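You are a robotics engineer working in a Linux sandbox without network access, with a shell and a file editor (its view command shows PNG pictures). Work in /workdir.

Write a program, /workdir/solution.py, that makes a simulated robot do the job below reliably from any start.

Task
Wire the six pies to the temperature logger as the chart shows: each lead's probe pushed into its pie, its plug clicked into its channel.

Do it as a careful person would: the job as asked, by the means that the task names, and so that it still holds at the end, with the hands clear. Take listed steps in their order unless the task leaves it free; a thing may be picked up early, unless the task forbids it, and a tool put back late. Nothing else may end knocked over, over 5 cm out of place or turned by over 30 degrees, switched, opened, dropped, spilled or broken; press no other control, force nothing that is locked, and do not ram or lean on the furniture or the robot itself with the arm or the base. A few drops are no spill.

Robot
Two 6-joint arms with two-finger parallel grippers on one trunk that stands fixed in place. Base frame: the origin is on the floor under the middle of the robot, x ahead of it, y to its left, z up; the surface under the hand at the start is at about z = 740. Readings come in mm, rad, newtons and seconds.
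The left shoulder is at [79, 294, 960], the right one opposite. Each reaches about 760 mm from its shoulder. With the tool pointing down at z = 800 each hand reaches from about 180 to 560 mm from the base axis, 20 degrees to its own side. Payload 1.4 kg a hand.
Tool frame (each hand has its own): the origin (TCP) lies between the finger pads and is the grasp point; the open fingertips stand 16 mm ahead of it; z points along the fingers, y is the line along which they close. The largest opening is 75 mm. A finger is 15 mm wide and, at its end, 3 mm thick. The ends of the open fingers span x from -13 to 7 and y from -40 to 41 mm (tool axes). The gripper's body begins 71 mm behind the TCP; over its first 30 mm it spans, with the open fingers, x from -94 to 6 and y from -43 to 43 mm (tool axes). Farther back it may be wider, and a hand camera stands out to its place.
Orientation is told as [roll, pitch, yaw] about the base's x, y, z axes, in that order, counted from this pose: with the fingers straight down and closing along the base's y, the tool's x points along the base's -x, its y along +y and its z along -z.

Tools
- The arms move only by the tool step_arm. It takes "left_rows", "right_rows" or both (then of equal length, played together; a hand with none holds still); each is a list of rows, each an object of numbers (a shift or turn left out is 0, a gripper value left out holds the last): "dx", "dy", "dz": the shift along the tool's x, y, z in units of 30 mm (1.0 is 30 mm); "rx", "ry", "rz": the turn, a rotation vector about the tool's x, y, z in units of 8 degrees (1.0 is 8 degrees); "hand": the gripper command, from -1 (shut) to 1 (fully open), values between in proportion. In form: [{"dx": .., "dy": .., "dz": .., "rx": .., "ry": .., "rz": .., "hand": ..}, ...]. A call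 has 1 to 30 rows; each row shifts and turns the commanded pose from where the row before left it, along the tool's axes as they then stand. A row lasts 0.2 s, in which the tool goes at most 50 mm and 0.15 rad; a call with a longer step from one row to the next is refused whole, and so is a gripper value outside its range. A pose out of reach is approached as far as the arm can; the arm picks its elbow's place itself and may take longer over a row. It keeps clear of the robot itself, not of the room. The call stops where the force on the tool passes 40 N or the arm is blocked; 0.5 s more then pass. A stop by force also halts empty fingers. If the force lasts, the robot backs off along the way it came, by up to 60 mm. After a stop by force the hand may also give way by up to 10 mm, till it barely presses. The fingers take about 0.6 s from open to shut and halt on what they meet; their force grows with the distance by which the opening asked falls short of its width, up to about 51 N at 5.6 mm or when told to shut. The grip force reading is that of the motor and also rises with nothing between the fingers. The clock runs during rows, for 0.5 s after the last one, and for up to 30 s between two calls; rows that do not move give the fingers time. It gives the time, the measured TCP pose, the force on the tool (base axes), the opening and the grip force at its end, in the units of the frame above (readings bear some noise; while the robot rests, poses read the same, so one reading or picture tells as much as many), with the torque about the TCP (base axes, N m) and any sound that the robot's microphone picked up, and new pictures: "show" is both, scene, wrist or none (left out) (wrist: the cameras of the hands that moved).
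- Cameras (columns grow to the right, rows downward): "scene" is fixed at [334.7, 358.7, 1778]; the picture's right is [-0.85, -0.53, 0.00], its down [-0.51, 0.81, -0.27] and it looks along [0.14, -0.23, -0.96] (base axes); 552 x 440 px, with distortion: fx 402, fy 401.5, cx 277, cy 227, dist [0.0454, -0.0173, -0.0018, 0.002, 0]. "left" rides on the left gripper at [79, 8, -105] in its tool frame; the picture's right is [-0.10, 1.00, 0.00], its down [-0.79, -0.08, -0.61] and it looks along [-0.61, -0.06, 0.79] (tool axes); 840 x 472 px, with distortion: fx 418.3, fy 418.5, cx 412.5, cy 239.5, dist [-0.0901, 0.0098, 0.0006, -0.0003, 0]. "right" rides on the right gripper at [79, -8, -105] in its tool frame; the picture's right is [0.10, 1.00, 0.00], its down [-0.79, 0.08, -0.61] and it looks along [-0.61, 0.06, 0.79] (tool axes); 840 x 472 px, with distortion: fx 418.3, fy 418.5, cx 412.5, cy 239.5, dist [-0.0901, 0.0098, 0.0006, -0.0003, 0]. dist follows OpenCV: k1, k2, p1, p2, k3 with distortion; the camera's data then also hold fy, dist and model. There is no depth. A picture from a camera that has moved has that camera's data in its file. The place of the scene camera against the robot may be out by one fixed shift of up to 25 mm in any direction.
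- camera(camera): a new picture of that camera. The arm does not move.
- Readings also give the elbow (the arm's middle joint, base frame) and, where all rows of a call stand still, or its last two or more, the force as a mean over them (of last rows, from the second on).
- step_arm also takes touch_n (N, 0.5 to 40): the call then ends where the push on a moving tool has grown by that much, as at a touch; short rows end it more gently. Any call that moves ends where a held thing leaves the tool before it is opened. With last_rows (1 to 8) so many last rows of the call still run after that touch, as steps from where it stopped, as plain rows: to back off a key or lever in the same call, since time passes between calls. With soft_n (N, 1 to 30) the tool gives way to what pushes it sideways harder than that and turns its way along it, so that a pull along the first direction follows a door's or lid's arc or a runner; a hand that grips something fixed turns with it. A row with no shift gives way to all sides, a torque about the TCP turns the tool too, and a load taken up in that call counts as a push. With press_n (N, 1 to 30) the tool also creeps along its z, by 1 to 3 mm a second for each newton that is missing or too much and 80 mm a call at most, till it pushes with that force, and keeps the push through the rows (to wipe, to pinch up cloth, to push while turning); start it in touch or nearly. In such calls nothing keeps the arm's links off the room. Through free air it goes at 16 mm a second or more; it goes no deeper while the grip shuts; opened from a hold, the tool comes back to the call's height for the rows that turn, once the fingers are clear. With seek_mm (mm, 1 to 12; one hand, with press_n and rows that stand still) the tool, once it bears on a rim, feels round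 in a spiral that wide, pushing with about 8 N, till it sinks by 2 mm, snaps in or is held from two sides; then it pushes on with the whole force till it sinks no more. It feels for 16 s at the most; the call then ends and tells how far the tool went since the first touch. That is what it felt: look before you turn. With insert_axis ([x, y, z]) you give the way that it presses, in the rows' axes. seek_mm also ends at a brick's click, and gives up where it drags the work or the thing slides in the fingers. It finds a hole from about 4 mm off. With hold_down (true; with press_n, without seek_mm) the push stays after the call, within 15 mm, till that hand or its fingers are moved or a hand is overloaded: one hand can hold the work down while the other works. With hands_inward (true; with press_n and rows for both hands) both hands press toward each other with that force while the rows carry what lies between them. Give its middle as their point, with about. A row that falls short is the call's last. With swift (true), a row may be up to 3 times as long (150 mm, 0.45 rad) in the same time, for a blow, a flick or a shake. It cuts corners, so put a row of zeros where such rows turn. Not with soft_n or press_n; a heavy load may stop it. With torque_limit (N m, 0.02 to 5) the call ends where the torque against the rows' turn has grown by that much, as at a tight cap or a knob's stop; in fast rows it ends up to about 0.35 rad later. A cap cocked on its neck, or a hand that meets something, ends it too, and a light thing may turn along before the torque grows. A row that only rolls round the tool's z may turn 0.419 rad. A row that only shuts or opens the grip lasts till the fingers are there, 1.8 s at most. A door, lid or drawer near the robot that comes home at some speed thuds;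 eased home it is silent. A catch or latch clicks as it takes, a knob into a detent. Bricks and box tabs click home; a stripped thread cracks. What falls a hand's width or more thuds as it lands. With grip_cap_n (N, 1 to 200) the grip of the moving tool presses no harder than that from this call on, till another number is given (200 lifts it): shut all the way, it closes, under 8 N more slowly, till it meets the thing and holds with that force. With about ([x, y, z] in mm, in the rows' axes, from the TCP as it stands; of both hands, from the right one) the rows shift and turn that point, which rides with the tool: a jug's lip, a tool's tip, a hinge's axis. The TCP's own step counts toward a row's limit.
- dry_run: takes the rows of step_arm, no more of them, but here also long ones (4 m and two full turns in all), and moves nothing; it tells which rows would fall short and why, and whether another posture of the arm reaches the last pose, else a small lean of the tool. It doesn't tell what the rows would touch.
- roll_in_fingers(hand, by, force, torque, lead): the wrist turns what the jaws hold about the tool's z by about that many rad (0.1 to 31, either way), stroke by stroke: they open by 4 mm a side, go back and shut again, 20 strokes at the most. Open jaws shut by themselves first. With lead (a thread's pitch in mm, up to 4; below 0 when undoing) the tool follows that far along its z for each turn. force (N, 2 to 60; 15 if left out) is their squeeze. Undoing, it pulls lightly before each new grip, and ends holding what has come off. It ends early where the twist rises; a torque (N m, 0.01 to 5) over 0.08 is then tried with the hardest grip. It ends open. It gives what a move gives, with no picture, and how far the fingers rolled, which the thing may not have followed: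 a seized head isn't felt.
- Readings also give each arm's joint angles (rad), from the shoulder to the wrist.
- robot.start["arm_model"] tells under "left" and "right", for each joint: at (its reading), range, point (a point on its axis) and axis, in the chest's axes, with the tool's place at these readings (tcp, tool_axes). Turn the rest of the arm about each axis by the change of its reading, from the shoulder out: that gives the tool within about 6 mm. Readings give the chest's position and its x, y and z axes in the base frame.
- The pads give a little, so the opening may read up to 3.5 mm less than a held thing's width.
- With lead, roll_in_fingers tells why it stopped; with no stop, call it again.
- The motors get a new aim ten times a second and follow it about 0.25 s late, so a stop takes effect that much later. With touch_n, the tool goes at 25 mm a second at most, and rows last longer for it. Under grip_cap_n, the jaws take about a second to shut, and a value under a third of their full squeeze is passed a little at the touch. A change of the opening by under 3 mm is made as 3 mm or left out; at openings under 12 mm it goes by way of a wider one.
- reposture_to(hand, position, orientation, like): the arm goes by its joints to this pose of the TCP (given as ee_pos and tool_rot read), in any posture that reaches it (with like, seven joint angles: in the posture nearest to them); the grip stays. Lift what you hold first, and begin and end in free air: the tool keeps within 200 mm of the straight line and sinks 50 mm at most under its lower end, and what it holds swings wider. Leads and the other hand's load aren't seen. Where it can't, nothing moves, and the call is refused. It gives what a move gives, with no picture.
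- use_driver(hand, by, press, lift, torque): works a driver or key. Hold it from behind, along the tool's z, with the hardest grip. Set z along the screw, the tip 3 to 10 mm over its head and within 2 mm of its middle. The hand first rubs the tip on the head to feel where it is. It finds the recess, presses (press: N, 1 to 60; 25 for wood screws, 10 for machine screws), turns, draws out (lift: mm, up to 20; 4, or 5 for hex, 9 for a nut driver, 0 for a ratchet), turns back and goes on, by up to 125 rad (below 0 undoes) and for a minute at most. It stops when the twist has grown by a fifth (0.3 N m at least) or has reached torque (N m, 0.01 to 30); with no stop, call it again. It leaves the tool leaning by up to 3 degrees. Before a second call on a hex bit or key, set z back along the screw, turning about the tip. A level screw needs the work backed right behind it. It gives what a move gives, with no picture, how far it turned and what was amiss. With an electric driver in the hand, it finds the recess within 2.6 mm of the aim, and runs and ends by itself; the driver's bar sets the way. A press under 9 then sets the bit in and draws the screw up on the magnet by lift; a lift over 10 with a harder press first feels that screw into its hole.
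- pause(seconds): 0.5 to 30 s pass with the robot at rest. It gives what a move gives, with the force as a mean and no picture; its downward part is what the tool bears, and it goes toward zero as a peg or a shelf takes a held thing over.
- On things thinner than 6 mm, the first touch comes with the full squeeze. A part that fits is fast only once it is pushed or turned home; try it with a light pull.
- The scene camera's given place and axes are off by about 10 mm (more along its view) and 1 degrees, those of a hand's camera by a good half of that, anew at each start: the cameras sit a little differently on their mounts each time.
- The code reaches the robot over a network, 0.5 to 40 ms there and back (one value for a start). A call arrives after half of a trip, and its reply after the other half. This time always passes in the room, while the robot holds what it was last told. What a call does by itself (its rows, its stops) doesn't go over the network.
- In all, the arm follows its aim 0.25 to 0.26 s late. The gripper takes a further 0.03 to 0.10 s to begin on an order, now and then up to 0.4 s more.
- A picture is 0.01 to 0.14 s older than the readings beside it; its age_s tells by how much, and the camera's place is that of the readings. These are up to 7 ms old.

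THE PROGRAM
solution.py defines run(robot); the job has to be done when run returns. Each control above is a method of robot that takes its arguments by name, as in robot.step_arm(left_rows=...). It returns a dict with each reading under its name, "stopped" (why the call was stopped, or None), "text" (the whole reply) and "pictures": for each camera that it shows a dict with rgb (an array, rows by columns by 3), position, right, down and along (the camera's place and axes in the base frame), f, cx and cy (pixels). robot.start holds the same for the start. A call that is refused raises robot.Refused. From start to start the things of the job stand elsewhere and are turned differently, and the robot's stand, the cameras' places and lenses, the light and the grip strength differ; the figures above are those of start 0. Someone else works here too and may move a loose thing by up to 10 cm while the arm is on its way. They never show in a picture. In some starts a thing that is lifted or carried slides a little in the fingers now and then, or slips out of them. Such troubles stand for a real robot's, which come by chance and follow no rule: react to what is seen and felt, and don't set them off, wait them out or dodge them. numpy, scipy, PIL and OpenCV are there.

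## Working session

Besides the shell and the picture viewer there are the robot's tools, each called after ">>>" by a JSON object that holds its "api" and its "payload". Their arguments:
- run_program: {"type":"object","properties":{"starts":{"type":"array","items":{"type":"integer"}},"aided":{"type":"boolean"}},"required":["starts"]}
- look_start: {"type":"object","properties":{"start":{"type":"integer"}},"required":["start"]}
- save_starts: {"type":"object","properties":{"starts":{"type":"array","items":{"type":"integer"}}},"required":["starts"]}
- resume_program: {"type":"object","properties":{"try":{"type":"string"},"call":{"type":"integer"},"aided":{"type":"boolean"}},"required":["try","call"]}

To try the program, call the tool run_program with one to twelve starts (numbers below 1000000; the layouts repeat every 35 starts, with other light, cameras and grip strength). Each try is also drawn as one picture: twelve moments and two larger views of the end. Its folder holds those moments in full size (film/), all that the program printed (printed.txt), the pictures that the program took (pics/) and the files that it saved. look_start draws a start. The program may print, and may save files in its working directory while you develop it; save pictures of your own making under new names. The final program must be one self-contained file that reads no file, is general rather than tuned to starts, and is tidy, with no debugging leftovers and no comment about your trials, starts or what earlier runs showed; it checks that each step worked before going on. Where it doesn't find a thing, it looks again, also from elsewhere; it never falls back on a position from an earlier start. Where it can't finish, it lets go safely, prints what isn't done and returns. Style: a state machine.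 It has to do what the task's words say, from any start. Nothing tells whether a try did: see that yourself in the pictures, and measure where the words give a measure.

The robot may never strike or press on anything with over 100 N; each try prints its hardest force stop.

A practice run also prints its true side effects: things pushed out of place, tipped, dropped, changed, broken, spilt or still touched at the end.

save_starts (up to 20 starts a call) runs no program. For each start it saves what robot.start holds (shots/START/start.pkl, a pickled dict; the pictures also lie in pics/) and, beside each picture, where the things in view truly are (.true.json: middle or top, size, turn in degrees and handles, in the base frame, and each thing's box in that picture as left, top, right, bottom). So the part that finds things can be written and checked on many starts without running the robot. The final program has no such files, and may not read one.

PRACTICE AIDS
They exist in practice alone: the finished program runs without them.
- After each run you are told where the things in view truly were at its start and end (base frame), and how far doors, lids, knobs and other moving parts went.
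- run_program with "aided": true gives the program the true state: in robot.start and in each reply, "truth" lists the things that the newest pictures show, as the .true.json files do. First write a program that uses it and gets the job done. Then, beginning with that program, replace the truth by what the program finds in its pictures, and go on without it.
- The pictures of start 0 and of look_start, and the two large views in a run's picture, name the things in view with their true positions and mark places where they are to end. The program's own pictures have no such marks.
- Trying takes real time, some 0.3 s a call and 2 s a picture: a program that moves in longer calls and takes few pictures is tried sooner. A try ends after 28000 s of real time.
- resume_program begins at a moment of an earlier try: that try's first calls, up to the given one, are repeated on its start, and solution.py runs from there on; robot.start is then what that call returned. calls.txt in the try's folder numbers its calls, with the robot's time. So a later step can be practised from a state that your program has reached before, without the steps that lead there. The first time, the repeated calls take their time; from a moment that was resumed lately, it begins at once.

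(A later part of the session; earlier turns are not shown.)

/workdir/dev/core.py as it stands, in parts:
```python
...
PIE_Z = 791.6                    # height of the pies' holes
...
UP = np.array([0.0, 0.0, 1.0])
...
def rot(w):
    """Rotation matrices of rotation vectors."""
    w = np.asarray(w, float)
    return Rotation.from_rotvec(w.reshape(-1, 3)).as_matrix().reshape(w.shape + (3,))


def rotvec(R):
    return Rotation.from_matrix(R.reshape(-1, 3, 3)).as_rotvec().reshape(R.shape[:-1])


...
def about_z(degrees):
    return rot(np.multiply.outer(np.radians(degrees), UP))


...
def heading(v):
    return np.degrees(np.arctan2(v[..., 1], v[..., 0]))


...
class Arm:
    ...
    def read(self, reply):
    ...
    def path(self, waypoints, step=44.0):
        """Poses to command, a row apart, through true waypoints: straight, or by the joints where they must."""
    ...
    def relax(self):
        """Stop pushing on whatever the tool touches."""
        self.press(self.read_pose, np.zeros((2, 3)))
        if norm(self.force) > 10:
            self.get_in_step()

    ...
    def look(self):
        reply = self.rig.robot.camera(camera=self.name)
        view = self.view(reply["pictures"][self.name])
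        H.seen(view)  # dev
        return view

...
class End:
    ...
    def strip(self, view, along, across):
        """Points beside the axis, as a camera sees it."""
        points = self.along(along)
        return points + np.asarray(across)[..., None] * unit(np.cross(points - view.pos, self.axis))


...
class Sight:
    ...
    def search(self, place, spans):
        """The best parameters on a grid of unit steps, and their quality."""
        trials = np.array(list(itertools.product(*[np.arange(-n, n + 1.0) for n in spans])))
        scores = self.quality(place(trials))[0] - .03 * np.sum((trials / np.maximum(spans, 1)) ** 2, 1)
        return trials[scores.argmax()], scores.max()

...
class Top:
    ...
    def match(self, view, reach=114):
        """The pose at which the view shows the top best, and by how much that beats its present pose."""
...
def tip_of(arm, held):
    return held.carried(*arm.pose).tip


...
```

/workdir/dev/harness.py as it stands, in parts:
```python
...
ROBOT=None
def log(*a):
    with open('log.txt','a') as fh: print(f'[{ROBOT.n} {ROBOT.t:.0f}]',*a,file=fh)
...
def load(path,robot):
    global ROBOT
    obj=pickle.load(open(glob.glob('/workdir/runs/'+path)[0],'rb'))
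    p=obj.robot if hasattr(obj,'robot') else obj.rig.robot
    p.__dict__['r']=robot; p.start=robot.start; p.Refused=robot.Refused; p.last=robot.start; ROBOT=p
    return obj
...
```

```bash
cd /workdir && cat dev/p7_insert.py
```

```text
# ---------------------------------------------------------------- putting an end into its hole

FEELING_FORCE = 4.0
TESTING_FORCE = {"plug": 10.0, "probe": 5.5}
# Where the tip is set down, one touch after the other: beyond the hole as the camera sees it, and to its side.
TOUCHES = np.array([[5, 0, 0], [0, 0, 0], [0, 0, 0], [-2, 0, 0], [2, 0, 0], [-4, 1, 0], [-6, 0, 0], [4, -1, 0]])
OVER_ENDS, OVER_LEADS = 915, 1020        # heights of the TCP that clear the standing ends, and any loop of their leads


def upright_pose(held, tip, stance):
    """Pose of the hand that holds an end with its tip at a point.

    A stance is the hand's compass direction and the degrees by which the end leans from upright along it."""
    yaw, lean = np.moveaxis(stance, -1, 0)
    R = leaning(yaw, swing_of(held))
    R = rot(np.radians(lean)[..., None] * R[..., 1]) @ rot(np.cross(turn(R, held.axis), -UP)) @ R
    return tip - turn(R, held.tip), R


def stances(rig, arm, held, index, leans=(0,)):
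    """Stances over a hole, and their merit: 1 with ample room, 0 or less with none."""
    hole, offsets = rig.holes[index], np.array(list(itertools.product(range(-40, 41, 10), leans)), float)
    options = offsets + [heading(hole - arm.base), 0]
    over = lambda height: upright_pose(held, hole + height * UP, options)
    depth = PIN_LENGTH[held.kind]
    q, room = arm.reading_for(*over(-depth - 12))[2:]
    room = np.minimum(room, arm.room(*over(25)))
    gap = hand_clearance(rig, *over(-depth), RELEASE_OPENING)
    cramped = np.clip(.05 - room_from_frame(*arm.pushing(q, -20 * UP, held.tip), arm.side), 0, .15)
    merit = np.minimum(np.minimum((room - .02) / .07, (gap + 8) / 16), 1) - np.abs(offsets) @ [.005, .25]
    return options, np.where(room > .005, merit - 3 * cramped * np.clip(merit, 0, 1), -2)


def plan_swing(rig, arm, held, index):
    """The least swing that will do for a hole, the one that suits it best, and the largest."""
    swings = np.arange(22, 59, 3)
    merit = stances(rig, arm, swung(held, swings[:, None]), index)[1].max(1)
    good = swings[merit > min(.05, merit.max() - .3)]
    least, most = good.min() - 1, good.max() + 1
    wanted = min(max(31, least + 9), least + .45 * (most - least))
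    H.log("swings", merit.round(1).tolist(), least, wanted, most)  # dev
    return min(least, wanted - 5), wanted, min(most + 1, max(42, wanted + 7))


def choose_stance(rig, arm, held, index, tried):
    """The best stance over a hole, if possible one that differs from those that were tried."""
    hole = rig.holes[index]
    options, merit = stances(rig, arm, held, index, leans=(0, -2.5, 2.5, -4.5, 4.5))
    worn = sum(np.abs(options[:, 0] - stance[0]) < 15 for stance in tried)
    for k in np.argsort(.6 * worn - merit)[:20]:
        H.log("stance", options[k], f"merit {merit[k]:.2f}")  # dev
        heights = 26, -PIN_LENGTH[held.kind] - 15
        if merit[k] > -.8 and arm.reaches(*(upright_pose(held, hole + height * UP, options[k]) for height in heights)):
            return options[k]
    raise Trouble("the hand has no room over the hole")


def hover(rig, arm, held, index, tried):
    """Bring the held end upright over its hole, wherever that is now; the hole's place and the stance."""
    top, moved = rig.tops[index // 6], True
    low = np.interp(swing_of(held), (42, 54), (26, 16))      # any higher, the hole would be out of the picture
    for _ in range(4):
        hole, stance = rig.holes[index], choose_stance(rig, arm, held, index, tried)
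        nearer = hole - 60 * unit((hole - arm.base) * [1, 1, 0])
        over = lambda height: nearest_in_reach(arm, *upright_pose(held, hole + height * UP, stance),
                                               upright_pose(swung(held, 55), nearer + height * UP, stance))
        if rig.standing:
            arm.move(over(80), over(50), over(low))
        else:
            p, R = arm.pose          # a low way drags the lead's other end least
            arm.move(nearest_in_reach(arm, np.r_[p[:2], over(26)[0][2]], R, over(26)), over(26), over(low))
        view = arm.look()
        seen = top.sight(view, index)
        if seen is not None or not moved or top.holes_seen(view, top.pose, within=4):
            return hole if seen is None else seen, stance
        arm.move(over(80), viewpoint(arm, np.r_[top.pose[:2], top.z], 290, stance[0], 15, ahead=14))
        if not top.track(arm.look()):
            raise Trouble("the %s is not where it was" % top.name)
        moved = norm(rig.holes[index] - hole) > 5
    raise Trouble("the %s keeps moving" % top.name)


def tip_of(arm, held):
    return held.carried(*arm.pose).tip


def lift_off(arm, height):
    """Read positions that take the tool straight up to a height."""
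    p = arm.read_pose[0]
    return np.array([p] + [np.r_[p[:2], height]] * 2)


def touch_down(arm, held, p, R):
    """Set the tip down at a read pose and lean on it lightly.

    It comes in from one side each time, so that the joints' friction and play act alike."""
    way_in = np.array([[-4, 5, 9], [-4, 5, 9], [0, 0, 6], [0, 0, 3], [0, 0, 0], [0, 0, -3], [0, 0, -3]])
    way_in = p + way_in @ about_z(heading(p - arm.base)).T
    arm.press((np.vstack([lift_off(arm, p[2] + 9), way_in]), R), np.zeros(3))
    arm.press(arm.read_pose, [-FEELING_FORCE * UP] * 2, held.tip)


def lead_beside(view, colour, held):
    """Whether a coloured lead shows so close to the tip of the held end that its body might pinch it."""
    view = in_tool_frame(view)
    spokes = rot(np.multiply.outer(np.radians(np.arange(0, 360, 30)), held.axis))[..., 1]
    rings = held.tip - 4 * held.axis + np.multiply.outer([4, 5.5, 7], spokes)
    return view.sample(rings, Sight(view, colour).neutral)[0].mean() < .96


def brush_aside(arm, p, R):
    """Take the tip round a read pose, just above the top, so that no lead stays where the body would pinch it."""
    radii = np.r_[5, 8, np.full(9, 12), 6]
    circle = radii[:, None] * about_z(heading(arm.read_pose[0] - p) + 45 * np.arange(len(radii)))[..., 0]
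    arm.press((np.vstack([lift_off(arm, p[2]), p + circle]), R), np.zeros(3))


def is_caught(arm, held):
    """Whether the tip stays put when it is pushed to either side with hardly any weight on it."""
    p, R = arm.read_pose
    for sign, limit in ((1, 9), (-1, 13)):
        before = arm.read_pose[0]
        arm.press((p, R), [3 * sign * R[:, 1] - 1.5 * UP] * 2, held.tip)
        H.log("caught", f"{abs((arm.read_pose[0] - before) @ R[:, 1]):.1f}", arm.read_pose[0] - p, arm.force)  # dev
        if abs((arm.read_pose[0] - before) @ R[:, 1]) > limit:
            return False
    arm.press((p, R), [-FEELING_FORCE * UP] * 2, held.tip)
    return True


def works_in(arm, held, level, miss):
    """Stir the tip toward a hole close by and push on it; whether it sinks below the top's level and is held there."""
    down, depth = -FEELING_FORCE * UP, lambda: level - tip_of(arm, held)[2]
    p, R = arm.read_pose
    if depth() < 5:
        sideways = np.r_[np.linspace(1.2, 2.2, 8), 0][:, None] * about_z(45 * np.arange(9))[..., 0]
        arm.press((p + np.clip(miss, -2, 2), R), down + sideways, held.tip)
        H.log("stir", f"{depth():.1f}", arm.read_pose[0] - p, arm.force)  # dev
    if depth() < 1:
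        return False
    p, R = arm.read_pose
    arm.press((p - 2.5 * UP, R), [-TESTING_FORCE[held.kind] * UP] * 3, held.tip)
    H.log("sink", f"{depth():.1f}", arm.force)  # dev
    return arm.rig.snapped or depth() > 4.5 and is_caught(arm, held)


def enter(rig, arm, colour, held, index, hole, stance):
    """Try to bring the tip of the held end into its hole; the end in the tool frame, and whether it is in.

    The tip is first set down just beyond the hole, where the camera sees both on one level.
    Each further touch is aimed by what the last one missed."""
    top = rig.tops[index // 6]
    arm.nudge(*upright_pose(held, hole + 13 * UP, stance))
    view = arm.look()
    held, seen = in_hand_again(view, colour, held), top.sight(view, index)
    hole = hole if seen is None else seen
    H.draw(view, [held.carried(*arm.pose)], "aim", 130, 2, [hole])  # dev
    axes, level = about_z(heading(hole - view.pos)), hole[2]
    p, R = arm.reading_near(*upright_pose(held, hole, stance))
    for count, offset in enumerate(TOUCHES @ axes.T):
        touch_down(arm, held, p + offset, R)
        view = arm.look()
        held = in_hand_again(view, colour, held)
        tip = tip_of(arm, held)
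        seen = top.hole_near(view, index, tip - offset)
        miss = -offset if seen is None else np.clip(seen - tip, -10, 10)
        ahead, aside, _ = miss @ axes
        H.log("touch", count, f"miss {ahead:.1f} {aside:.1f} seen {seen is not None} depth {level - tip[2]:.1f} by reading", (hole - tip) @ axes, arm.force)  # dev
        H.draw(view, [held.carried(*arm.pose)], "touch", 130, 2, [tip + miss])  # dev
        crowded = count < 2 and lead_beside(view, colour, held)
        if seen is not None and (ahead < -3 or abs(aside) > 2.5):
            level = tip[2]
        elif not crowded and works_in(arm, held, level, miss):
            return held, True
        p, depth = p + offset + miss, level - tip_of(arm, held)[2]
        if crowded or count == 0 and rig.standing and depth < 3:
            H.log("brush", crowded, f"{depth:.1f}")  # dev
            brush_aside(arm, np.r_[p[:2], arm.read_pose[0][2] + max(depth + 1, 2)], R)
    arm.press((lift_off(arm, p[2] + 15), R), np.zeros(3))
    return held, False


def push_home(rig, arm, held):
    """Push an entered end down, harder and harder, until it snaps in and once more; whether it did.

    If a straight push is not enough, the end is also swayed, so that it passes through the line of its hole."""
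    p, R = arm.read_pose
    tip, forward = R @ held.tip, heading(np.cross(R[:, 1], UP))

    def press(force, ahead, sway=(0, 0, 0)):
        sway, phase = np.array(sway)[:, None], np.arange(len(sway))
        leans = rot(np.radians(2.5) * sway * about_z(forward + 75 * phase)[..., 0])
        places = np.r_[p[:2], arm.read_pose[0][2] - ahead] + tip - leans @ tip
        reply = arm.press((places, leans @ R), -force * (UP + .25 * sway * about_z(forward - 90 + 30 * phase)[..., 0]), held.tip)
        H.log("press", force, f"depth {(PIE_Z if held.kind == 'probe' else SOCKET_Z) - tip_of(arm, held)[2]:.1f}", arm.read_pose[0] - p, arm.force, len(sway), reply["stopped"], rig.snapped)  # dev
        return holding(arm) and not reply["stopped"] and norm((arm.read_pose[0] - p)[:2]) < 5 + force / 4

    straight, swaying = (0, 0, 0), np.r_[.5, np.ones(14), .5, 0]
    for force, sway in [(force, straight) for force in (8, 12, 16, 20)][held.kind == "plug":] + [(force, swaying) for force in (20, 24, 28, 32)]:
        if not press(force, 3 if force < 10 else 2, sway):
            break
        if rig.snapped:
            press(min(force + 4, max(force, 24)), 2)
            break
    if holding(arm):
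        if force > 12 and arm.force[2] > force / 2:
            press(force / 2, 0)
        press(4, 0)
    arm.relax()
    return rig.snapped


def take_again(rig, arm, colour, held, index):
    """Grip an end that stands part of the way in its hole; the end in the tool frame."""
    held = swung(End(held.kind, GRIP + GRIP_TO_FRONT[held.kind] * UP, UP), swing_of(held))
    stance, tip = choose_stance(rig, arm, held, index, []), rig.holes[index] - 9 * UP
    for back in (110, 45, 22, 8, 0):
        p, R = upright_pose(held, tip, stance)
        if back > 40:
            arm.move(nearest_in_reach(arm, p - back * R[:, 2], R, (p, R)), step=22, opening=RELEASE_OPENING + 4)
        else:
            arm.settle(p - back * R[:, 2], R, tolerance=1.2, rounds=2)
        if 0 < back < 100:
            view, front = arm.look(), tip + PIN_LENGTH[held.kind] * UP
            sight = Sight(view, colour, own_hand(view))
            place = lambda x: End(held.kind, front + x @ [UP, R[:, 1]], np.tile(-UP, (len(x), 1)))
            found = sight.refine(place, sight.search(place, (4 + back // 3, 3 + back // 6))[0], np.full(2, 20.0))
            H.log("standing", back, found.tip - tip, f"q{found.quality:.2f}")  # dev
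            H.draw(view, [found], "standing", 100)  # dev
            if found.quality < .35:
                raise Trouble("the %s %s does not stand in its hole" % (colour, held.kind))
            tip = found.tip
    arm.stay(opening=0, grip_cap_n=FULL_GRIP)
    return in_hand(arm.look(), colour, held, (6, 3, 1, 0, 1), (4, 2.5, 2, .7, 2), trust=.5)


def withdraw(arm):
    """Open the fingers and draw them back along their length, so that they slip out from under any lead."""
    arm.stay(2, opening=RELEASE_OPENING)
    p, R = arm.pose
    drawn = lambda height: nearest_in_reach(arm, p + R[:, 2] * height / R[2, 2], R, (p + height * UP, R))
    arm.move(drawn(18), step=12)
    arm.move(drawn(45), drawn(OVER_ENDS - p[2]), step=22)


def rise(arm, height):
    """Take the hand up to a height, and somewhat back along its fingers, so that a lead on them slips off their tips."""
    p, R = arm.pose
    way = UP - R[:, 2]
    easy = np.r_[arm.base[:2] + 280 * unit((p - arm.base)[:2]), height], leaning(heading(np.cross(R[:, 1], UP)), 25)
    arm.move(nearest_in_reach(arm, p + way * max(height - p[2], 0) / way[2], R, easy), step=22)


def draw_out(arm):
    """Lift the held end straight up, out of any hole that it is in; whether it came."""
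    p, R = arm.pose
    for height in (12, 25, 40):
        arm.nudge(p + height * UP, R, free=False)
        if arm.pose[0][2] - p[2] < height - 11:
            return False
    return True


def tip_logger(rig, arm, held, flat, forces):
    """Pull a plug that is fast in the logger toward the robot, so that the logger's rear comes off the table.

    flat is the read pose at which it stands flat. The forces follow each other until it has tipped far enough."""
    back, leftward, _ = about_z(rig.logger[2]).T
    moved = lambda: (flat[0] - arm.read_pose[0]) @ back
    for force in forces:
        tipped = rot(-leftward * np.clip(moved() + force / 3, 0, 18) / 70) @ flat[1]
        arm.press((flat[0], tipped), [force * (.5 * UP - back)] * 2, held.grip)
        H.log("tip", force, arm.read_pose[0] - flat[0], arm.force, arm.torque * 10, np.degrees(rotvec(arm.read_pose[1] @ flat[1].T)), arm.width)  # dev
        if force > forces[0] and moved() > 15 or not holding(arm):
            break


def tow(arm, way):
    """Draw the held end along just over the table, unless its lead holds it back; whether it came."""
    p, R = arm.pose
    for distance in range(18, 91, 18):
        arm.nudge(p + distance * way, R, free=False)
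        H.log("tow", distance, arm.pose[0] - p, arm.force)  # dev
        if (arm.pose[0] - p) @ way < distance - 25:
            return False
    return True
```

```bash
cd /workdir && cat dev/p8_job.py; cat tmp/stub_full.py; cat tmp/stub_resume.py; cat dev/build.py
```

```text
# ---------------------------------------------------------------- the job

# The chart: each lead's colour, its pie and its channel.
CHART = {"blue": ("A", 5), "black": ("B", 2), "purple": ("C", 6), "red": ("D", 3), "green": ("E", 1), "white": ("F", 4)}
# The leads that are laid out on either side, from the tin outward. In this order none is drawn across another's ends.
LEADS = {"right": ("black", "white", "purple"), "left": ("green", "blue", "red")}
MIDDLE_SOCKETS = (8, 9)          # among the holes: channels 3 and 4


class Task:
    """One end to be put into its hole."""

    def __init__(self, arm, colour, kind):
        self.arm, self.colour, self.kind = arm, colour, kind
        pie, channel = CHART[colour]
        self.hole = "ABCDEF".index(pie) if kind == "probe" else 5 + channel
        self.partner = None                  # the lead's other end
        self.done = False
        self.failures = 0

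    def __str__(self):
        return "the %s %s" % (self.colour, self.kind)


class Job:
    """The state machine. Each state is a method that returns the name of the next one."""

    TRIES = 4
    AFTER_TROUBLE = {"survey": "survey", "plan": "choose", "take_hooked": "lay_down", "unhook": "lay_down",
                     "lay_down": "release", "regrip": "retreat", "release": "retreat", "recover": "retreat",
                     "retreat": "choose", "inspect": "finish", "finish": None}

    def __init__(self, robot):
        self.rig = Rig(robot)
        self.tasks = []
        self.state = "survey"
        self.surveys = 0
        self.task = self.arm = self.end = self.held = self.landing = self.hole = self.obstacle = None
        self.hooked = None                   # a task whose lead is caught under the logger
        self.stances = []                    # those tried with the end that is held

    def run(self):
        while self.state:
            H.state(self)  # dev
            try:
                self.state = getattr(self, self.state)()
            except (Trouble, self.rig.robot.Refused) as trouble:
                print("%s: %s" % (self.state, trouble))
                H.log("TROUBLE", trouble)  # dev
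                self.state = self.AFTER_TROUBLE.get(self.state, "recover")

    def survey(self):
        rig, self.surveys = self.rig, self.surveys + 1
        if self.surveys > 2:
            return "finish"
        survey(rig)
        across = np.r_[PIE_GRID[:, 1], SOCKET_ROW[:, 1]]
        for colour in LEADS["right"] + LEADS["left"]:
            arm = rig.left if colour in LEADS["left"] else rig.right
            probe, plug = Task(arm, colour, "probe"), Task(arm, colour, "plug")
            probe.partner, plug.partner = plug, probe
            # The end whose hole is nearer to the lead's side goes first: it drags the other end least.
            self.tasks += sorted((probe, plug), key=lambda task: -arm.side * across[task.hole])
        return "plan"

    def find(self, task):
        """Look for a task's end on the table, first where its lead is laid out."""
        arm, last = task.arm, task.partner.hole in self.rig.standing
        out = min(230 + 75 * LEADS[arm.name].index(task.colour), 280 if last else 400)
        hint = np.array([380, self.rig.tin[1] + arm.side * out, AXIS_Z])
        return seek(self.rig, arm, task.colour, (task.kind,) if last else (task.kind, task.partner.kind), hint)

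    def plan(self):
        """See whether the logger stands on the left lead that lies next to it."""
        task = next(task for task in self.tasks if task.arm is self.rig.left)
        self.arm = task.arm
        self.hooked = task if self.find(task).hooked else None
        return "choose"

    def choose(self):
        waiting = [task for task in self.tasks if task.hole not in self.rig.standing and task.failures < self.TRIES]
        if not waiting:
            return "inspect"
        self.task = min(waiting, key=lambda task: task.failures // 2)
        if self.arm not in (None, self.task.arm):
            go_home(self.rig, self.arm)
        self.arm, self.held, self.stances, self.rig.snapped = self.task.arm, None, [], False
        return "seek"

    def seek(self):
        self.end = self.find(self.task)
        self.obstacle = in_the_way(self.rig, self.arm, self.end)
        return "make_room" if self.obstacle else "approach"

    def make_room(self):
        push_aside(self.arm, self.obstacle, self.end)
        return "retreat"

    def approach(self):
        self.end, *self.landing = approach(self.rig, self.arm, self.task.colour, self.end)
        return "pick"

    def pick(self):
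        self.held = pick(self.arm, self.task.colour, self.end, *self.landing)
        return "lift"

    def lift(self):
        self.held = lift(self.arm, self.task.colour, self.held)
        if self.held.grip[0] < -5 - 2 * self.task.failures:
            raise Trouble("%s sits too near the edge of the pads" % self.task)
        return "swing"

    def swing(self):
        rig, arm, task = self.rig, self.arm, self.task
        swings = plan_swing(rig, arm, self.held, task.hole)
        tether = rig.holes[task.partner.hole] + 42 * UP if task.partner.hole in rig.standing else None
        meet(rig, arm, self.held, tether)
        self.held = pivot(rig, arm, task.colour, self.held, *swings)
        part(rig, arm)
        self.held = in_hand(arm.look(), task.colour, self.held, (6, 3, 1, 0, 1), (4, 2.5, 2, .7, 2), trust=.5)
        return "hover"

    def hover(self):
        self.hole, stance = hover(self.rig, self.arm, self.held, self.task.hole, self.stances)
        self.stances.append(stance)
        return "enter"

    def enter(self):
        task, self.rig.snapped = self.task, False
        self.held, entered = enter(self.rig, self.arm, task.colour, self.held, task.hole, self.hole, self.stances[-1])
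        if not entered and len(self.stances) == 3:
            raise Trouble("%s does not find its hole" % task)
        return "push" if entered else "hover"

    def push(self):
        for _ in range(3):
            if push_home(self.rig, self.arm, self.held):
                return "take_hooked" if self.hooked and self.task.hole in MIDDLE_SOCKETS else "release"
            if not holding(self.arm):
                raise Trouble("%s has left the fingers" % self.task)
            loosen(self.arm)                 # this lets the end line up with its hole
            self.arm.stay(opening=0, grip_cap_n=FULL_GRIP)
        raise Trouble("%s does not snap in" % self.task)

    def take_hooked(self):
        """While one hand keeps hold of a plug in the logger, the other takes an end of the lead that is caught."""
        rig, task = self.rig, self.hooked
        if task.arm is self.arm:
            return "release"
        self.end, *landing = approach(rig, task.arm, task.colour, self.find(task))
        pick(task.arm, task.colour, self.end, *landing)
        return "unhook"

    def unhook(self):
        flat = self.arm.read_pose
        H.draw(self.arm.look(), [], "flat", sc=1)  # dev
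        try:
            tip_logger(self.rig, self.arm, self.held, flat, range(3, 27))
            H.draw(self.arm.look(), [], "tipped", sc=1)  # dev
            if not tow(self.hooked.arm, unit(self.end.axis * [1, 1, 0])):
                raise Trouble("the %s lead does not come out from under the logger" % self.hooked.colour)
        finally:
            H.draw(self.hooked.arm.look(), [], "towed", sc=1)  # dev
            tip_logger(self.rig, self.arm, self.held, flat, (10, 8, 6, 4, 2, 0, 0))
        return "lay_down"

    def lay_down(self):
        arm, self.hooked = self.hooked.arm, None
        arm.relax()
        if holding(arm):
            lower_to_table(arm, *arm.pose, (12, 18, 24, 30))
            arm.relax()
            arm.stay(2, opening=RELEASE_OPENING)
        rise(arm, OVER_ENDS)
        go_home(self.rig, arm)
        return "release"

    def regrip(self):
        task = self.task
        withdraw(self.arm)
        self.held = take_again(self.rig, self.arm, task.colour, self.held, task.hole)
        return "push"

    def release(self):
        self.task.done, self.held = self.rig.snapped, None
        self.rig.standing.add(self.task.hole)
        withdraw(self.arm)
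        rise(self.arm, OVER_LEADS)
        H.draw(self.arm.look(), [], "left", sc=1)  # dev
        return "choose"

    def recover(self):
        """Lay down what the hand holds, or leave it where it is if it is fast in its hole."""
        rig, arm, task = self.rig, self.arm, self.task
        task.failures += 1
        H.draw(arm.look(), [], "trouble", sc=1)  # dev
        arm.relax()
        if abs(rig.other(arm).pose[0][1] - home_pose(rig.other(arm))[0][1]) > 40:
            part(rig, arm)
        if self.held is None or not holding(arm):
            return "regrip" if self.stances and task.failures < self.TRIES else "retreat"
        arm.stay(opening=0, grip_cap_n=FULL_GRIP)
        entered = norm(self.held.carried(*arm.pose).along(PIN_LENGTH[task.kind] / 2) - rig.holes[task.hole]) < 18
        if entered and (rig.snapped or not draw_out(arm)):
            arm.relax()
            return "release"
        rise(arm, OVER_ENDS)
        set_down(rig, arm, self.held, self.end.grip)
        return "retreat"

    def retreat(self):
        """Take both hands home, open, and see whether tin and logger are still in their places."""
        rig, arm = self.rig, self.arm
        arm.relax()
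        arm.stay(2, opening=max(arm.width, RELEASE_OPENING))
        rise(arm, OVER_LEADS)
        go_home(rig)
        look_over(rig)
        return "choose"

    def inspect(self):
        """See that no end has come out again."""
        go_home(self.rig)
        empty = look_over(self.rig)
        self.rig.standing -= empty
        for task in self.tasks:
            if task.hole in empty:
                task.done, task.failures = False, task.failures + 1
        return "choose" if empty else "finish"

    def finish(self):
        left = [str(task) for task in self.tasks if not task.done] if self.tasks else ["all of the wiring"]
        print("not done: " + ", ".join(left) if left else "all six pies are wired")
        go_home(self.rig)


def run(robot):
    robot = H.wrap(robot)  # dev
    Job(robot).run()
import sys; sys.path.insert(0,'/workdir/dev')
from core import *
import harness as H
H.STOP=lambda job: job.state=='choose' and (sum(t.failures for t in job.tasks)>=5 or H.ROBOT.t>1300)
import sys,os,glob,re; sys.path.insert(0,'/workdir/dev')
from core import *
import harness as H
RUN,TAG='040','*_seek'
H.STOP=lambda job: job.state in ('hover',) or sum(t.failures for t in job.tasks)>=F0+2
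def run(robot):
    global F0
    st=re.search(r'start(\d+)',os.getcwd())[1]
    best=min(glob.glob(f'/workdir/runs/{RUN}_start{st}/ck/{TAG}.pkl'),key=lambda f:abs(H.pickle.load(open(f,'rb')).rig.robot.t-robot.start['t']))
    job=H.load(best.split('runs/')[1],robot); F0=sum(t.failures for t in job.tasks)
    for top in job.rig.tops: top.pushed=getattr(top,'pushed',0.)
    job.run()
import glob,sys
src=''.join(open(f).read() for f in sorted(glob.glob('/workdir/dev/p[0-9]*.py')))
open('/workdir/dev/core.py','w').write(src)
clean=''.join(l for l in src.splitlines(True) if not l.rstrip().endswith('# dev'))
open('/workdir/dev/clean.py','w').write(clean)
compile(clean,'clean','exec')
if 'final' in sys.argv: open('/workdir/solution.py','w').write(clean)
```

```bash
cd /workdir && cat dev/t63.py; cat dev/t65.py; cat dev/harness.py; cat dev/sub.py
```

```text
import sys,re; sys.path.insert(0,'/workdir/dev')
from ev import *
import core
def outline(self, end):
    along, across, bulge, out_along, out_across, weight = self.table(end.kind).T[..., None]
    axis = end.axis[:, None]
    points = end.front[:, None] + along * axis
    rays=unit(points - self.view.pos)
    sideways = np.cross(rays, axis)
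    near=(along==0)&np.isin(np.abs(across),MODE)&(np.sum(rays*axis,-1,keepdims=True)<0)
    bulge=np.where(near,-bulge,bulge)
    sine = np.clip(norm(sideways), .35, 1)[..., None]
    points = points + (bulge * np.sqrt(1 - sine ** 2) * axis + across * sideways) / sine
    shown, seen = self.view.sample(points, self.shown)
    return points, (out_along * axis + out_across * sideways) / sine, weight[:, 0] * shown * seen
Sight.outline=outline
H.log=lambda *a:None; H.draw=lambda *a,**k:None
def one(run):
    global MODE
    vs={v.n:v for v in views(run)}; out=[]; tag=''
    for l in open(f'runs/{run}/log.txt'):
        if 'STATE' in l: tag=l.split()[3]; n0=int(l.split()[0][1:])
        m=re.search(r'in hand \[(.*?)\] swing ([\d.]+).*q([\d.]+)',l)
        if not m or not tag.startswith('white'): continue
        if tag.endswith('lift'):
            job=pickle.load(open(f'runs/{run}/ck/{n0}_{tag}.pkl','rb')); v=load(vs[int(l.split()[0][1:])]); row=[]
            for MODE in ((),(3.5,),(2.8,4.2),(2.8,3.5,4.2)):
                h=job.held; e=in_hand(v,'white',h,(6, 0, 1, 0, 1), (9, 2, 2, .5, 2), known=unit(np.cross(h.axis, [0, 1, 0])),least=0)
                row+=[e.grip[0],e.quality]
        if tag.endswith('swing'): out.append(row+[float(m[1].split()[0]),'plug' in tag])
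    return out
from multiprocessing import Pool
R=np.array(sum(Pool(2).map(one,[r[5:] for r in sorted(glob.glob('runs/04[06]_*'))]),[]))
np.set_printoptions(precision=2)
for k in range(4): print(k,np.percentile(R[:,8]-R[:,2*k],[0,5,25,50,75,95,100]),np.percentile(R[:,2*k+1],[0,10,50]))
import sys,re,pickle,glob,numpy as np; sys.path.insert(0,'/workdir/dev')
from core import *
R=[]
for d in sorted(glob.glob('runs/04[06]_*')):
    V={}; fh=open(d+'/views.pkl','rb')
    while 1:
        try: v=pickle.load(fh)
        except EOFError: break
        if v.tag.endswith('probe_enter'):
            t=[t for t in v.truth or [] if t['name']==v.tag.split('_')[0]+' probe']
            if t: V.setdefault(v.tag[:-6],[]).append((t[0].get('tilt'),int(t[0]['centre'][2])))
    tag='';P={}
    for l in open(d+'/log.txt'):
        if 'STATE' in l: tag=l.split()[3]
        m=re.search(r'stance \[(.*?)\]',l)
        if m: st=m[1]
        m=re.search(r'in hand \[(.*?)\] swing ([\d.]+)',l)
        if m and tag.endswith('swing'): sw=m[2]
        m=re.search(r'press (\d+) depth ([-\d.]+) \[(.*?)\] \[(.*?)\]',l)
        if m and tag.endswith('probe_push'): P.setdefault(tag[:-5],[st,sw]).append((float(m[2]),m[4]))
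    for k,p in P.items(): R.append((p[3][0],d[-3:],k[:5],p[0],p[1],[round(x[0]) for x in p[2:6]],V.get(k,[])[:1]+V.get(k,[])[-2:],p[3][1]))
R.sort()
for r in R[:26]+R[-8:]: print(*r)
# development only: logging proxy + checkpoints
import pickle, time, glob, os, json
import numpy as np
np.set_printoptions(precision=1,suppress=True,linewidth=200)
class Proxy:
    def __init__(s,robot):
        s.__dict__['r']=robot; s.start=robot.start; s.Refused=robot.Refused; s.n=0; s.t=robot.start['t']; s.last=robot.start; s.truth={}; s.npic=0
        s.note(robot.start)
    def note(s,o):
        for t in o.get('truth',[]): s.truth[t['name']]=t
    def __getstate__(s): return dict(n=s.n,t=s.t,truth=s.truth,npic=s.npic)
    def __setstate__(s,d): s.__dict__.update(d)
    def __getattr__(s,name):
        if name.startswith('_') or name=='r': raise AttributeError(name)
        def f(**k):
            o=getattr(s.r,name)(**k); s.n+=1; s.note(o)
            if 't' in o: s.t=o['t']; s.last=o
            with open('trace.txt','a') as fh:
                extra=[l for l in o['text'].split('\n') if not l.startswith(('left','right','chest','t:'))]
                kk={a:(len(b) if a.endswith('rows') else b) for a,b in k.items()}
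                hs=[h for h in('left','right') if h+'_rows' in k and h+'_ee_pos' in o]
                print(s.n,s.t,name,kk,*[f"{o[h+'_ee_pos']} F{o[h+'_force']} w{o[h+'_width']} g{o[h+'_gripper_force']}" for h in hs],*extra if name!='camera' else [],file=fh)
            return o
        return f
ROBOT=None
def log(*a):
    with open('log.txt','a') as fh: print(f'[{ROBOT.n} {ROBOT.t:.0f}]',*a,file=fh)
def wrap(robot):
    global ROBOT; ROBOT=Proxy(robot); return ROBOT
def save(obj,tag):
    os.makedirs('ck',exist_ok=True)
    for a in getattr(obj,'rig',obj).arms:
        for v in a.sightings: v.rgb=np.zeros((1,1,3),np.uint8)
    pickle.dump(obj,open(f'ck/{ROBOT.n}_{tag}.pkl','wb')); log('checkpoint',tag)
def load(path,robot):
    global ROBOT
    obj=pickle.load(open(glob.glob('/workdir/runs/'+path)[0],'rb'))
    p=obj.robot if hasattr(obj,'robot') else obj.rig.robot
    p.__dict__['r']=robot; p.start=robot.start; p.Refused=robot.Refused; p.last=robot.start; ROBOT=p
    return obj
def draw(view,ends,name=None,crop=None,sc=2,pts=()):
    import cv2, core
    im=(255*(view.rgb[...,::-1]/255.)**.7).astype(np.uint8)
    im=cv2.resize(im,None,fx=sc,fy=sc,interpolation=cv2.INTER_CUBIC)
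    P=lambda p:tuple(np.round((view.project(p)+.5)*sc*8-4).astype(int).tolist())
    for e,col in zip(ends,[(0,255,255),(255,0,255),(255,255,0),(0,0,255)]*3):
        L=core.BODY_LENGTH[e.kind]
        for s,t in [(0,5.5),(0,-5.5),(-L,5.5),(-L,-5.5),(-L/2,5.5),(-L/2,-5.5),(0,0),(core.PIN_LENGTH[e.kind],0)]:
            cv2.circle(im,P(e.strip(view,np.array(float(s)),np.array(float(t)))),12,col,-1,cv2.LINE_AA,3)
    for p in pts: cv2.circle(im,P(p),12,(0,255,0),-1,cv2.LINE_AA,3)
    if crop:
        c=(view.project(ends[0].front if len(ends) else pts[0])*sc).astype(int); h=crop*sc
        im=cv2.copyMakeBorder(im,h,h,h,h,0); c=np.clip(c,0,np.array(view.rgb.shape[1::-1])*sc); im=im[c[1]:c[1]+2*h,c[0]:c[0]+2*h]
    if name: os.makedirs('dbg',exist_ok=True); cv2.imwrite(f'dbg/{ROBOT.n:04d}_{name}.png',im)
    return im

def seen(view):
    import copy
    v=copy.copy(view); del v.rgb; v.arm=view.arm.name; v.mount=view.arm.camera_mount; v.n=ROBOT.n; v.tag=TAG
    v.truth=ROBOT.last.get('truth'); v.tin,v.logger=view.arm.rig.tin,view.arm.rig.logger
    with open('views.pkl','ab') as fh: pickle.dump(v,fh)
TAG=''
def truth_end(colour,kind):
    t=ROBOT.truth.get(f'{colour} {kind}')
    return t and (t['centre'],t.get('yaw',0)+90,t.get('tilt'))

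def record(name,item):
    with open(name+'.pkl','ab') as fh: pickle.dump((ROBOT.n,item),fh)
def records(path):
    with open(path,'rb') as fh:
        while True:
            try: yield pickle.load(fh)
            except EOFError: return
STOP=None
def state(job):
    global TAG
    t=job.task; TAG=f"{t.colour}_{t.kind}_{job.state}" if t and job.state!='choose' else job.state
    tr=t and ROBOT.truth.get(f'{t.colour} {t.kind}')
    log('STATE',TAG,f'cpu{time.process_time():.0f}',*((tr['centre'],tr.get('tilt')) if tr and job.state in('choose','approach','recover') else ()))
    if job.state!='survey':
        os.makedirs('ck',exist_ok=True); pickle.dump(job,open(f'ck/{ROBOT.n}_{TAG}.pkl','wb'))
    if STOP and STOP(job): job.state='finish'
def sub(name,*pairs):
    import glob
    f=glob.glob(f'/workdir/dev/{name}_*.py')[0]; s=open(f).read()
    for a,b in zip(pairs[::2],pairs[1::2]):
        assert s.count(a)==1,(name,s.count(a),a)
        s=s.replace(a,b)
    open(f,'w').write(s)
def fn(name,func,new):
    """replace a whole top-level function or method"""
    import glob,re
    f=glob.glob(f'/workdir/dev/{name}_*.py')[0]; s=open(f).read()
    m=re.search(r'^( *)def '+func+r'\(',s,re.M); ind=m.group(1)
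    e=re.search(r'\n\n+(?= {0,%d}[^ \n])'%len(ind),s[m.start():])
    end=m.start()+e.start() if e else len(s.rstrip('\n'))
    open(f,'w').write(s[:m.start()]+new.strip('\n')+s[end:])
```

```bash
cd /workdir && python3 dev/t65.py 2>&1 | tail -40
```

```text
6.1 459 blue_ -44.7   0.  37.6 [5, 6, 7, 12] [(9, 840), (8, 830), (8, 824)] -0.9  0.7 12.3
7.3 493 white 42.1  0.  26.4 [7, 7, 9, 11] [(3, 840), (5, 830), (5, 823)] -2.5 -1.9 15.3
8.3 497 white 45.5  0.  32.3 [8, 8, 9, 10] [(3, 854), (6, 830), (6, 830)] -0.9  0.7 11.5
9.5 459 red_p -54.4   0.  31.1 [9, 10, 11, 13] [(1, 840), (2, 830), (2, 826)]  1.2 -0.5 10.3
9.7 455 green -31.3   0.  37.8 [9, 10, 11, 14] [(2, 843), (3, 830), (3, 829)]  0.1  0.4 10.2
9.9 491 red_p -74.   0. 31.5 [9, 10, 11, 14] [(2, 843), (2, 830), (2, 828)]  0.6 -0.5 12.1
11.6 493 purpl 62.  0. 40.1 [11, 12, 13, 19] [(2, 840), (3, 830), (3, 828)]  2.   1.  12.1
11.9 468 blue_ -21.6   0.  33.7 [11, 12, 18, 30] [(0, 842), (1, 826), (1, 827)] 0.6 0.7 9.4
12.0 489 blue_ -17.1   0.  32.1 [11, 12, 13, 23] [(2, 843), (2, 830), (2, 829)] -0.7 -1.2 12.5
12.2 477 black 51.1  0.  35.8 [11, 12, 14, 18] [(3, 842), (3, 830), (3, 829)]  1.3  0.9 12. 
13.0 491 blue_ -36.5   0.  35.9 [12, 13, 20, 30] [(2, 842), (3, 830), (2, 829)] -0.8 -0.8 12.3
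13.8 516 black 34.1  0.  29.3 [13, 14, 20, 34] [(2, 844), (2, 830), (2, 822)]  0.9  0.4 11.5
14.1 493 red_p -92.8   0.  32.8 [13, 14, 15, 18] [(1, 843), (1, 830), (2, 826)] -0.9  0.6 11.8
14.4 492 purpl 45.8  0.  33.2 [12, 14, 20, 27] [(2, 826), (2, 826)]  1.9  1.5 10.7
14.6 493 black 42.8  0.  31.1 [12, 15, 16, 19] [(0, 843), (2, 830), (2, 828)] 2.3 0.4 8.8
15.1 477 purpl 59.  0. 36.0 [14, 15, 20, 27] [(2, 842), (2, 830), (2, 826)] 1.1 1.1 8.1
15.2 493 blue_ -44.   0. 34.2 [14, 15, 16, 18] [(1, 842), (1, 842), (1, 829)] -2.5  2.6 13.5
15.7 497 blue_ -16.2   0.  27.4 [14, 16, 20, 31] [(2, 843), (2, 830), (1, 830)]  1.7 -1.  10.1
16.0 477 white 49.2  0.  25.6 [12, 16, 21, 30] [(2, 842), (2, 830), (1, 826)] 1.4 0.5 3.7
16.2 483 blue_ -33.6   0.  34.1 [12, 16, 21, 32] [(1, 843), (1, 830), (1, 829)]  2.5 -2.5  6.8
16.5 486 blue_ -32.1   0.  33.6 [14, 16, 23, 34] [(2, 842), (3, 830), (3, 825)] -0.3 -0.8  8.7
16.5 508 purpl 37.5  0.  37.2 [14, 16, 22, 33] [(2, 842), (2, 830), (2, 826)] 1.  2.  8.8
16.7 468 red_p -47.8   0.  30.1 [12, 17, 23, 31] [(0, 842), (0, 830), (0, 829)]  1.5 -1.8  5.1
16.7 489 green -44.6   0.  36.2 [12, 17, 26, 34] [(2, 843), (3, 830), (2, 827)]  0.7 -1.7  7.6
16.8 512 purpl 58.8  0.  36.0 [11, 17, 20, 28] [(0, 829), (0, 829)] 2.6 2.2 6.5
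17.2 486 red_p -39.6   0.  33.1 [16, 17, 25, 36] [(1, 840), (1, 830), (1, 823)] -0.6 -1.7 10.9
32.6 487 black 43.6  0.  34.3 [24, 33, 34, 32] [(1, 848), (1, 830), (0, 828)] 0.7 0.8 9.6
32.7 465 purpl 43.8  0.  28.4 [25, 33, 34, 32] [] 2.2 2.4 9.6
32.8 489 white 49.3  0.  30.7 [18, 33, 34, 32] [(3, 842), (3, 830), (2, 826)] 0.3 1.8 3.8
33.1 468 white 51.3  0.  33.7 [22, 33, 35, 33] [(2, 842), (2, 830), (2, 829)] 0.1 2.1 4.7
33.5 497 purpl 42.8  0.  33.5 [20, 34, 35, 32] [] 1.5 0.4 8.1
34.0 455 purpl 37.1  0.  33.9 [28, 34, 35, 33] []  0.7  0.9 13. 
35.2 467 black 38.9  0.  34.0 [22, 35, 38, 33] [(1, 845), (1, 830), (1, 829)] -0.1 -0.2  5.5
35.2 489 black 48.3  0.  36.1 [24, 35, 37, 34] [(1, 844), (1, 830), (1, 829)] 0.6 1.  9.6
```

```bash
cd /workdir && sed -n 353,376p runs/046_start493/trace.txt | cut -c1-330; grep -n "white_probe_push" -A22 runs/046_start493/log.txt | cut -c1-200 | head -40
```

```text
353 334.3 step_arm {'right_rows': 3} [278.2, -108.3, 861.7] F[-3.8, 1.1, 5.3] w10.7 g59.2
354 334.3 dry_run {'right_rows': 2} every row is in reach
355 335.3 step_arm {'right_rows': 2} [276.9, -107.1, 861.4] F[-3.7, -2.3, 7.2] w10.7 g58.1
356 335.3 dry_run {'right_rows': 3} every row is in reach
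357 336.5 step_arm {'right_rows': 3} [276.5, -107.4, 860.7] F[-4.2, -2.3, 14.1] w10.7 g59.6
358 336.5 dry_run {'right_rows': 3} every row is in reach
359 337.7 step_arm {'right_rows': 3} [276.2, -107.9, 860.4] F[-2.5, -1.9, 15.3] w10.7 g59.1
360 337.7 dry_run {'right_rows': 3} every row is in reach
361 338.9 step_arm {'right_rows': 3} [275.2, -108.0, 859.0] F[-4.0, -1.0, 19.6] w10.7 g58.9
362 338.9 dry_run {'right_rows': 3} every row is in reach
363 340.1 step_arm {'right_rows': 3} [273.8, -108.5, 856.9] F[-3.5, -2.7, 23.5] w10.7 g59.3
364 340.1 dry_run {'right_rows': 17} every row is in reach
365 341.5 step_arm {'right_rows': 17} [239.6, -130.0, 826.9] F[3.3, 5.0, 6.2] w10.7 g59.5
366 341.5 dry_run {'right_rows': 3} every row is in reach
367 342.9 step_arm {'right_rows': 4} [242.5, -128.7, 823.0] F[-3.4, -3.3, 24.9] w10.7 g58.7 heard: snap
368 343.9 step_arm {'right_rows': 2} [238.8, -127.7, 824.2] F[4.9, -1.1, 6.4] w10.7 g59.1
369 345.0 step_arm {'right_rows': 2} [211.2, -151.1, 810.8] F[0.0, -0.1, 1.3] w21.7 g0.1
370 346.0 step_arm {'right_rows': 4} [198.3, -161.6, 811.6] F[1.0, 1.3, -1.3] w21.7 g0.1
371 347.8 step_arm {'right_rows': 6} [194.8, -163.0, 915.9] F[0.1, 0.2, -2.4] w21.7 g0.1
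372 349.3 step_arm {'right_rows': 5} [188.0, -169.1, 1020.3] F[0.4, -2.3, -2.5] w21.7 g0.1
373 349.3 camera {'camera': 'right'}
374 351.4 step_arm {'right_rows': 7} [310.6, -326.9, 933.0] F[-3.9, 0.5, -1.1] w74.7 g0.1
375 351.4 camera {'camera': 'right'}
376 354.1 step_arm {'right_rows': 9} [278.0, -313.6, 900.8] F[5.0, 0.8, 0.3] w74.7 g0.1
272:[355 335] STATE white_probe_push cpu16
273-[357 336] press 8 depth 7.0 [-0.4 -0.3 -0.7] [-4.2 -2.3 14.1] 3 None False
274-[359 338] press 12 depth 7.3 [-0.7 -0.8 -1. ] [-2.5 -1.9 15.3] 3 None False
275-[361 339] press 16 depth 8.7 [-1.7 -0.9 -2.4] [-4.  -1.  19.6] 3 None False
276-[363 340] press 20 depth 10.7 [-3.1 -1.4 -4.5] [-3.5 -2.7 23.5] 3 None False
277-[365 342] press 20 depth 38.9 [-37.3 -22.9 -34.5] [3.3 5.  6.2] 17 None False
278-[367 343] press 4 depth 42.9 [-34.4 -21.6 -38.4] [-3.4 -3.3 24.9] 3 None True
279-[368 344] STATE white_probe_release cpu16
280-[370 346] RESYNC right None [-13.1 -10.5 -17.4] ['t: 346.0', "right hand out of reach, approached as far as the arm can: row 2 (row 2: the arm would meet the robot's body; short by 8.0 mm and 0.01
281-[373 349] STATE choose cpu16 [251.0, -127.0, 798.0] 0
282-[373 349] STATE white_plug_seek cpu16
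283-[375 351] ends white | plug [ 268.3 -301.9  745.9] 68 q0.69 s1.01 l0.71 f1.00 True
284-[377 354] ends white | plug [ 267.4 -302.   745.9] 71 q0.50 s0.83 l0.53 f0.97 True
285-[377 354] STATE white_plug_approach cpu17 [274.0, -307.0, 747.0] 84
286-[377 354] grasp plan [0. 0.] gap 42 room 0.23 cost 0
287-[380 356] level q0.68 pitched 14 q0.60
288-[380 356] refit [-0.1  1.8  0. ] 69.5 q0.68 seen1.00
289-[380 356] STATE white_plug_pick cpu17
290-[380 356] landing [7.5 7.5] [4.5 4.5]
291-[382 357] level q0.77 pitched 14 q0.71
292-[382 357] refit [-0.   0.2  0. ] 69.4 q0.77 seen0.90
293-[383 358] nudge right asked 6.6 left [-2.8 -0.4 -0.5] F [ 0.1 -0.6 -0.5]
294-[384 359] nudge right asked 7.1 left [-1.6  0.2 -2.2] F [-0.2  1.2  0.8]
```

```bash
cd /workdir && cat > dev/t66.py <<'E'
import re,glob,ast,collections
C=collections.Counter()
for d in sorted(glob.glob('runs/04[06]_*')):
    t0=0
    for l in open(d+'/trace.txt'):
        m=re.match(r'(\d+) ([\d.]+) (\w+) (\{.*?\})',l)
        if not m: continue
        t=float(m[2])
        if m[3]=='step_arm':
            k=ast.literal_eval(m[4]); n=k.get('left_rows',k.get('right_rows'))
            if t-t0<n*.2+.35: print(d[-3:],f'{t-t0:.2f}',l[:260].strip())
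        t0=t
E
python3 dev/t66.py | head -40
```

```text
461 0.90 691 619.4 step_arm {'left_rows': 3} [395.0, 110.7, 823.1] F[0.2, 1.1, -2.1] w10.5 g57.1 heard: snap stops so far: 3, the hardest at 40 N stopped in row 2 (left hand): the force on the tool passed its limit at 40 N (the readings are from after the stop); the co
477 0.90 152 127.2 step_arm {'right_rows': 3} [318.4, -79.7, 829.6] F[-1.6, -2.0, 0.1] w10.3 g59.8 stops so far: 1, the hardest at 54 N stopped in row 2 (right hand): the force on the tool passed its limit at 54 N (the readings are from after the stop); the commanded p
493 1.40 365 341.5 step_arm {'right_rows': 17} [239.6, -130.0, 826.9] F[3.3, 5.0, 6.2] w10.7 g59.5
493 1.00 370 346.0 step_arm {'right_rows': 4} [198.3, -161.6, 811.6] F[1.0, 1.3, -1.3] w21.7 g0.1
493 3.50 622 588.5 step_arm {'right_rows': 17} [307.0, -146.8, 827.2] F[3.5, 1.3, 14.2] w10.8 g59.5 heard: snap stops so far: 1, the hardest at 40 N
497 1.70 327 295.2 step_arm {'right_rows': 17} [316.0, -71.3, 788.3] F[0.0, -0.2, -0.3] w0.0 g28.4 stopped in row 5 (right hand): the held thing left the tool; the commanded pose is now the measured one
501 1.20 979 931.2 step_arm {'left_rows': 17} [465.1, 41.9, 827.4] F[1.1, -0.6, -1.4] w10.4 g53.0 heard: snap stops so far: 1, the hardest at 40 N stopped in row 4 (left hand): the force on the tool passed its limit at 40 N (the readings are from after the stop); the c
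519 0.60 83 76.3 step_arm {'right_rows': 2} [350.9, -147.4, 757.9] F[0.0, -0.3, -0.6] w10.5 g50.9 stops so far: 1, the hardest at 40 N stopped in row 1 (right hand): the force on the tool passed its limit at 40 N (the readings are from after the stop); the commanded po
```

```bash
cd /workdir && python3 - <<'E'
s=open('dev/harness.py').read()
s=s.replace("if not l.startswith(('left','right','chest','t:'))]","if not l.startswith(('left_','right_','chest','t:'))]")
open('dev/harness.py','w').write(s)
E
python3 dev/build.py
cat > solution.py <<'E'
import sys,os,glob,re; sys.path.insert(0,'/workdir/dev')
from core import *
import core
import harness as H
def push_home(rig, arm, held):
    p, R = arm.read_pose
    tip, forward = R @ held.tip, heading(np.cross(R[:, 1], UP))
    depth=lambda: PIE_Z-tip_of(arm,held)[2]
    def tr():
        arm.look(); H.log('truth',H.ROBOT.truth.get(JOB.task.colour+' probe'))
    def press(force, ahead, lean=0, way=0, side=np.zeros(3), rows=2):
        L = rot(np.radians(lean) * about_z(forward + way)[..., 0])
        place = np.r_[p[:2], arm.read_pose[0][2] - ahead] + tip - L @ tip
        reply = arm.press((place, L @ R), [-force * UP+side]*rows, held.tip)
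        H.log("press", force, lean, way, f"depth {depth():.1f}", arm.read_pose[0] - p, arm.force, np.degrees(rotvec(arm.read_pose[1]@R.T)), reply["stopped"], rig.snapped)
    H.log('forward',forward); tr()
    press(8,3,rows=3); press(12,2,rows=3); tr()
    for lean in (3,5,7):
        for way in range(0,360,60):
            if depth()<18: press(11,2,lean,way)
    tr()
    for f in (12,16,20):
        if not rig.snapped and depth()>16: press(f,2,rows=3)
    press(8,0); press(4,0); arm.relax(); tr()
    return True
core.push_home=push_home
H.STOP=lambda job: job.state in ('choose',)
def run(robot):
    global JOB
    st=re.search(r'start(\d+)',os.getcwd())[1]
    RUN='046' if int(st)>490 else '040'
    best=min(glob.glob(f'/workdir/runs/{RUN}_start{st}/ck/*_push.pkl'),key=lambda f:abs(H.pickle.load(open(f,'rb')).rig.robot.t-robot.start['t']))
    JOB=job=H.load(best.split('runs/')[1],robot)
    job.finish=lambda:None
    job.run()
E
ls runs/040_start459/ck | grep probe_push; ls runs/046_start491/ck | grep probe_push
```

```text
1049_red_probe_push.pkl
126_black_probe_push.pkl
279_white_probe_push.pkl
604_purple_probe_push.pkl
760_green_probe_push.pkl
860_blue_probe_push.pkl
892_blue_probe_push.pkl
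133_black_probe_push.pkl
281_white_probe_push.pkl
515_purple_probe_push.pkl
672_green_probe_push.pkl
755_blue_probe_push.pkl
931_red_probe_push.pkl
```

>>> {"api": "resume_program", "payload": {"try": "046_start493", "call": 355, "aided": true}}

```text
start 493: the program crashed; ended at 335 s after 0 calls; force stops 0; side effects: lg white lead probe is still touched; lg white lead is still touched; picture: runs/049_start493/film.png
truly, at the start (base frame, mm): red lead middle [463.0, 359.0, 743.0]; red probe middle [332.0, 412.0, 746.0], turned -104.0 degrees; red plug middle [342.0, 370.0, 746.0], turned -108.0 degrees; blue lead middle [519.0, 331.0, 744.0]; blue probe middle [382.0, 302.0, 746.0], turned -75.0 degrees; blue plug middle [423.0, 250.0, 746.0], turned -63.0 degrees; green lead middle [434.0, 129.0, 743.0]; green probe middle [308.0, 166.0, 746.0], turned -104.0 degrees; green plug middle [305.0, 128.0, 746.0], turned -104.0 degrees; black lead middle [551.0, -160.0, 743.0]; black probe middle [426.0, -209.0, 746.0], turned -60.0 degrees; black plug middle [451.0, -239.0, 746.0], turned -60.0 degrees; white lead middle [404.0, -294.0, 743.0]; white probe middle [270.0, -289.0, 746.0], turned -84.0 degrees; white plug middle [280.0, -326.0, 746.0], turned -84.0 degrees; purple lead middle [438.0, -464.0, 743.0]
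truly, at the end (base frame, mm): red lead middle [463.0, 359.0, 743.0]; red probe middle [332.0, 412.0, 746.0], turned -104.0 degrees; red plug middle [342.0, 370.0, 746.0], turned -108.0 degrees; blue lead middle [519.0, 331.0, 744.0]; blue probe middle [382.0, 302.0, 746.0], turned -75.0 degrees; blue plug middle [423.0, 250.0, 746.0], turned -63.0 degrees; green lead middle [434.0, 129.0, 743.0]; green probe middle [308.0, 166.0, 746.0], turned -104.0 degrees; green plug middle [305.0, 128.0, 746.0], turned -104.0 degrees; black lead middle [425.0, 60.0, 824.0]; black probe middle [359.0, -34.0, 798.0], turned -62.0 degrees; black plug middle [461.0, 19.0, 807.0], turned -54.0 degrees; white lead middle [335.0, -149.0, 814.0]; white probe middle [277.0, -112.0, 823.0], turned -59.0 degrees; white plug middle [287.0, -316.0, 747.0], turned 151.0 degrees; purple lead middle [438.0, -464.0, 743.0]
Traceback (most recent call last):
  File "solution.py", line 35, in run
    job.run()
    ~~~~~~~^^
  File "/workdir/dev/core.py", line 2068, in run
    H.state(self)  # dev
    ~~~~~~~^^^^^^
  File "/workdir/dev/harness.py", line 81, in state
    os.makedirs('ck',exist_ok=True); pickle.dump(job,open(f'ck/{ROBOT.n}_{TAG}.pkl','wb'))
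                                     ~~~~~~~~~~~^^^^^^^^^^^^^^^^^^^^^^^^^^^^^^^^^^^^^^^^^^
AttributeError: Can't get local object 'run.<locals>.<lambda>'
```

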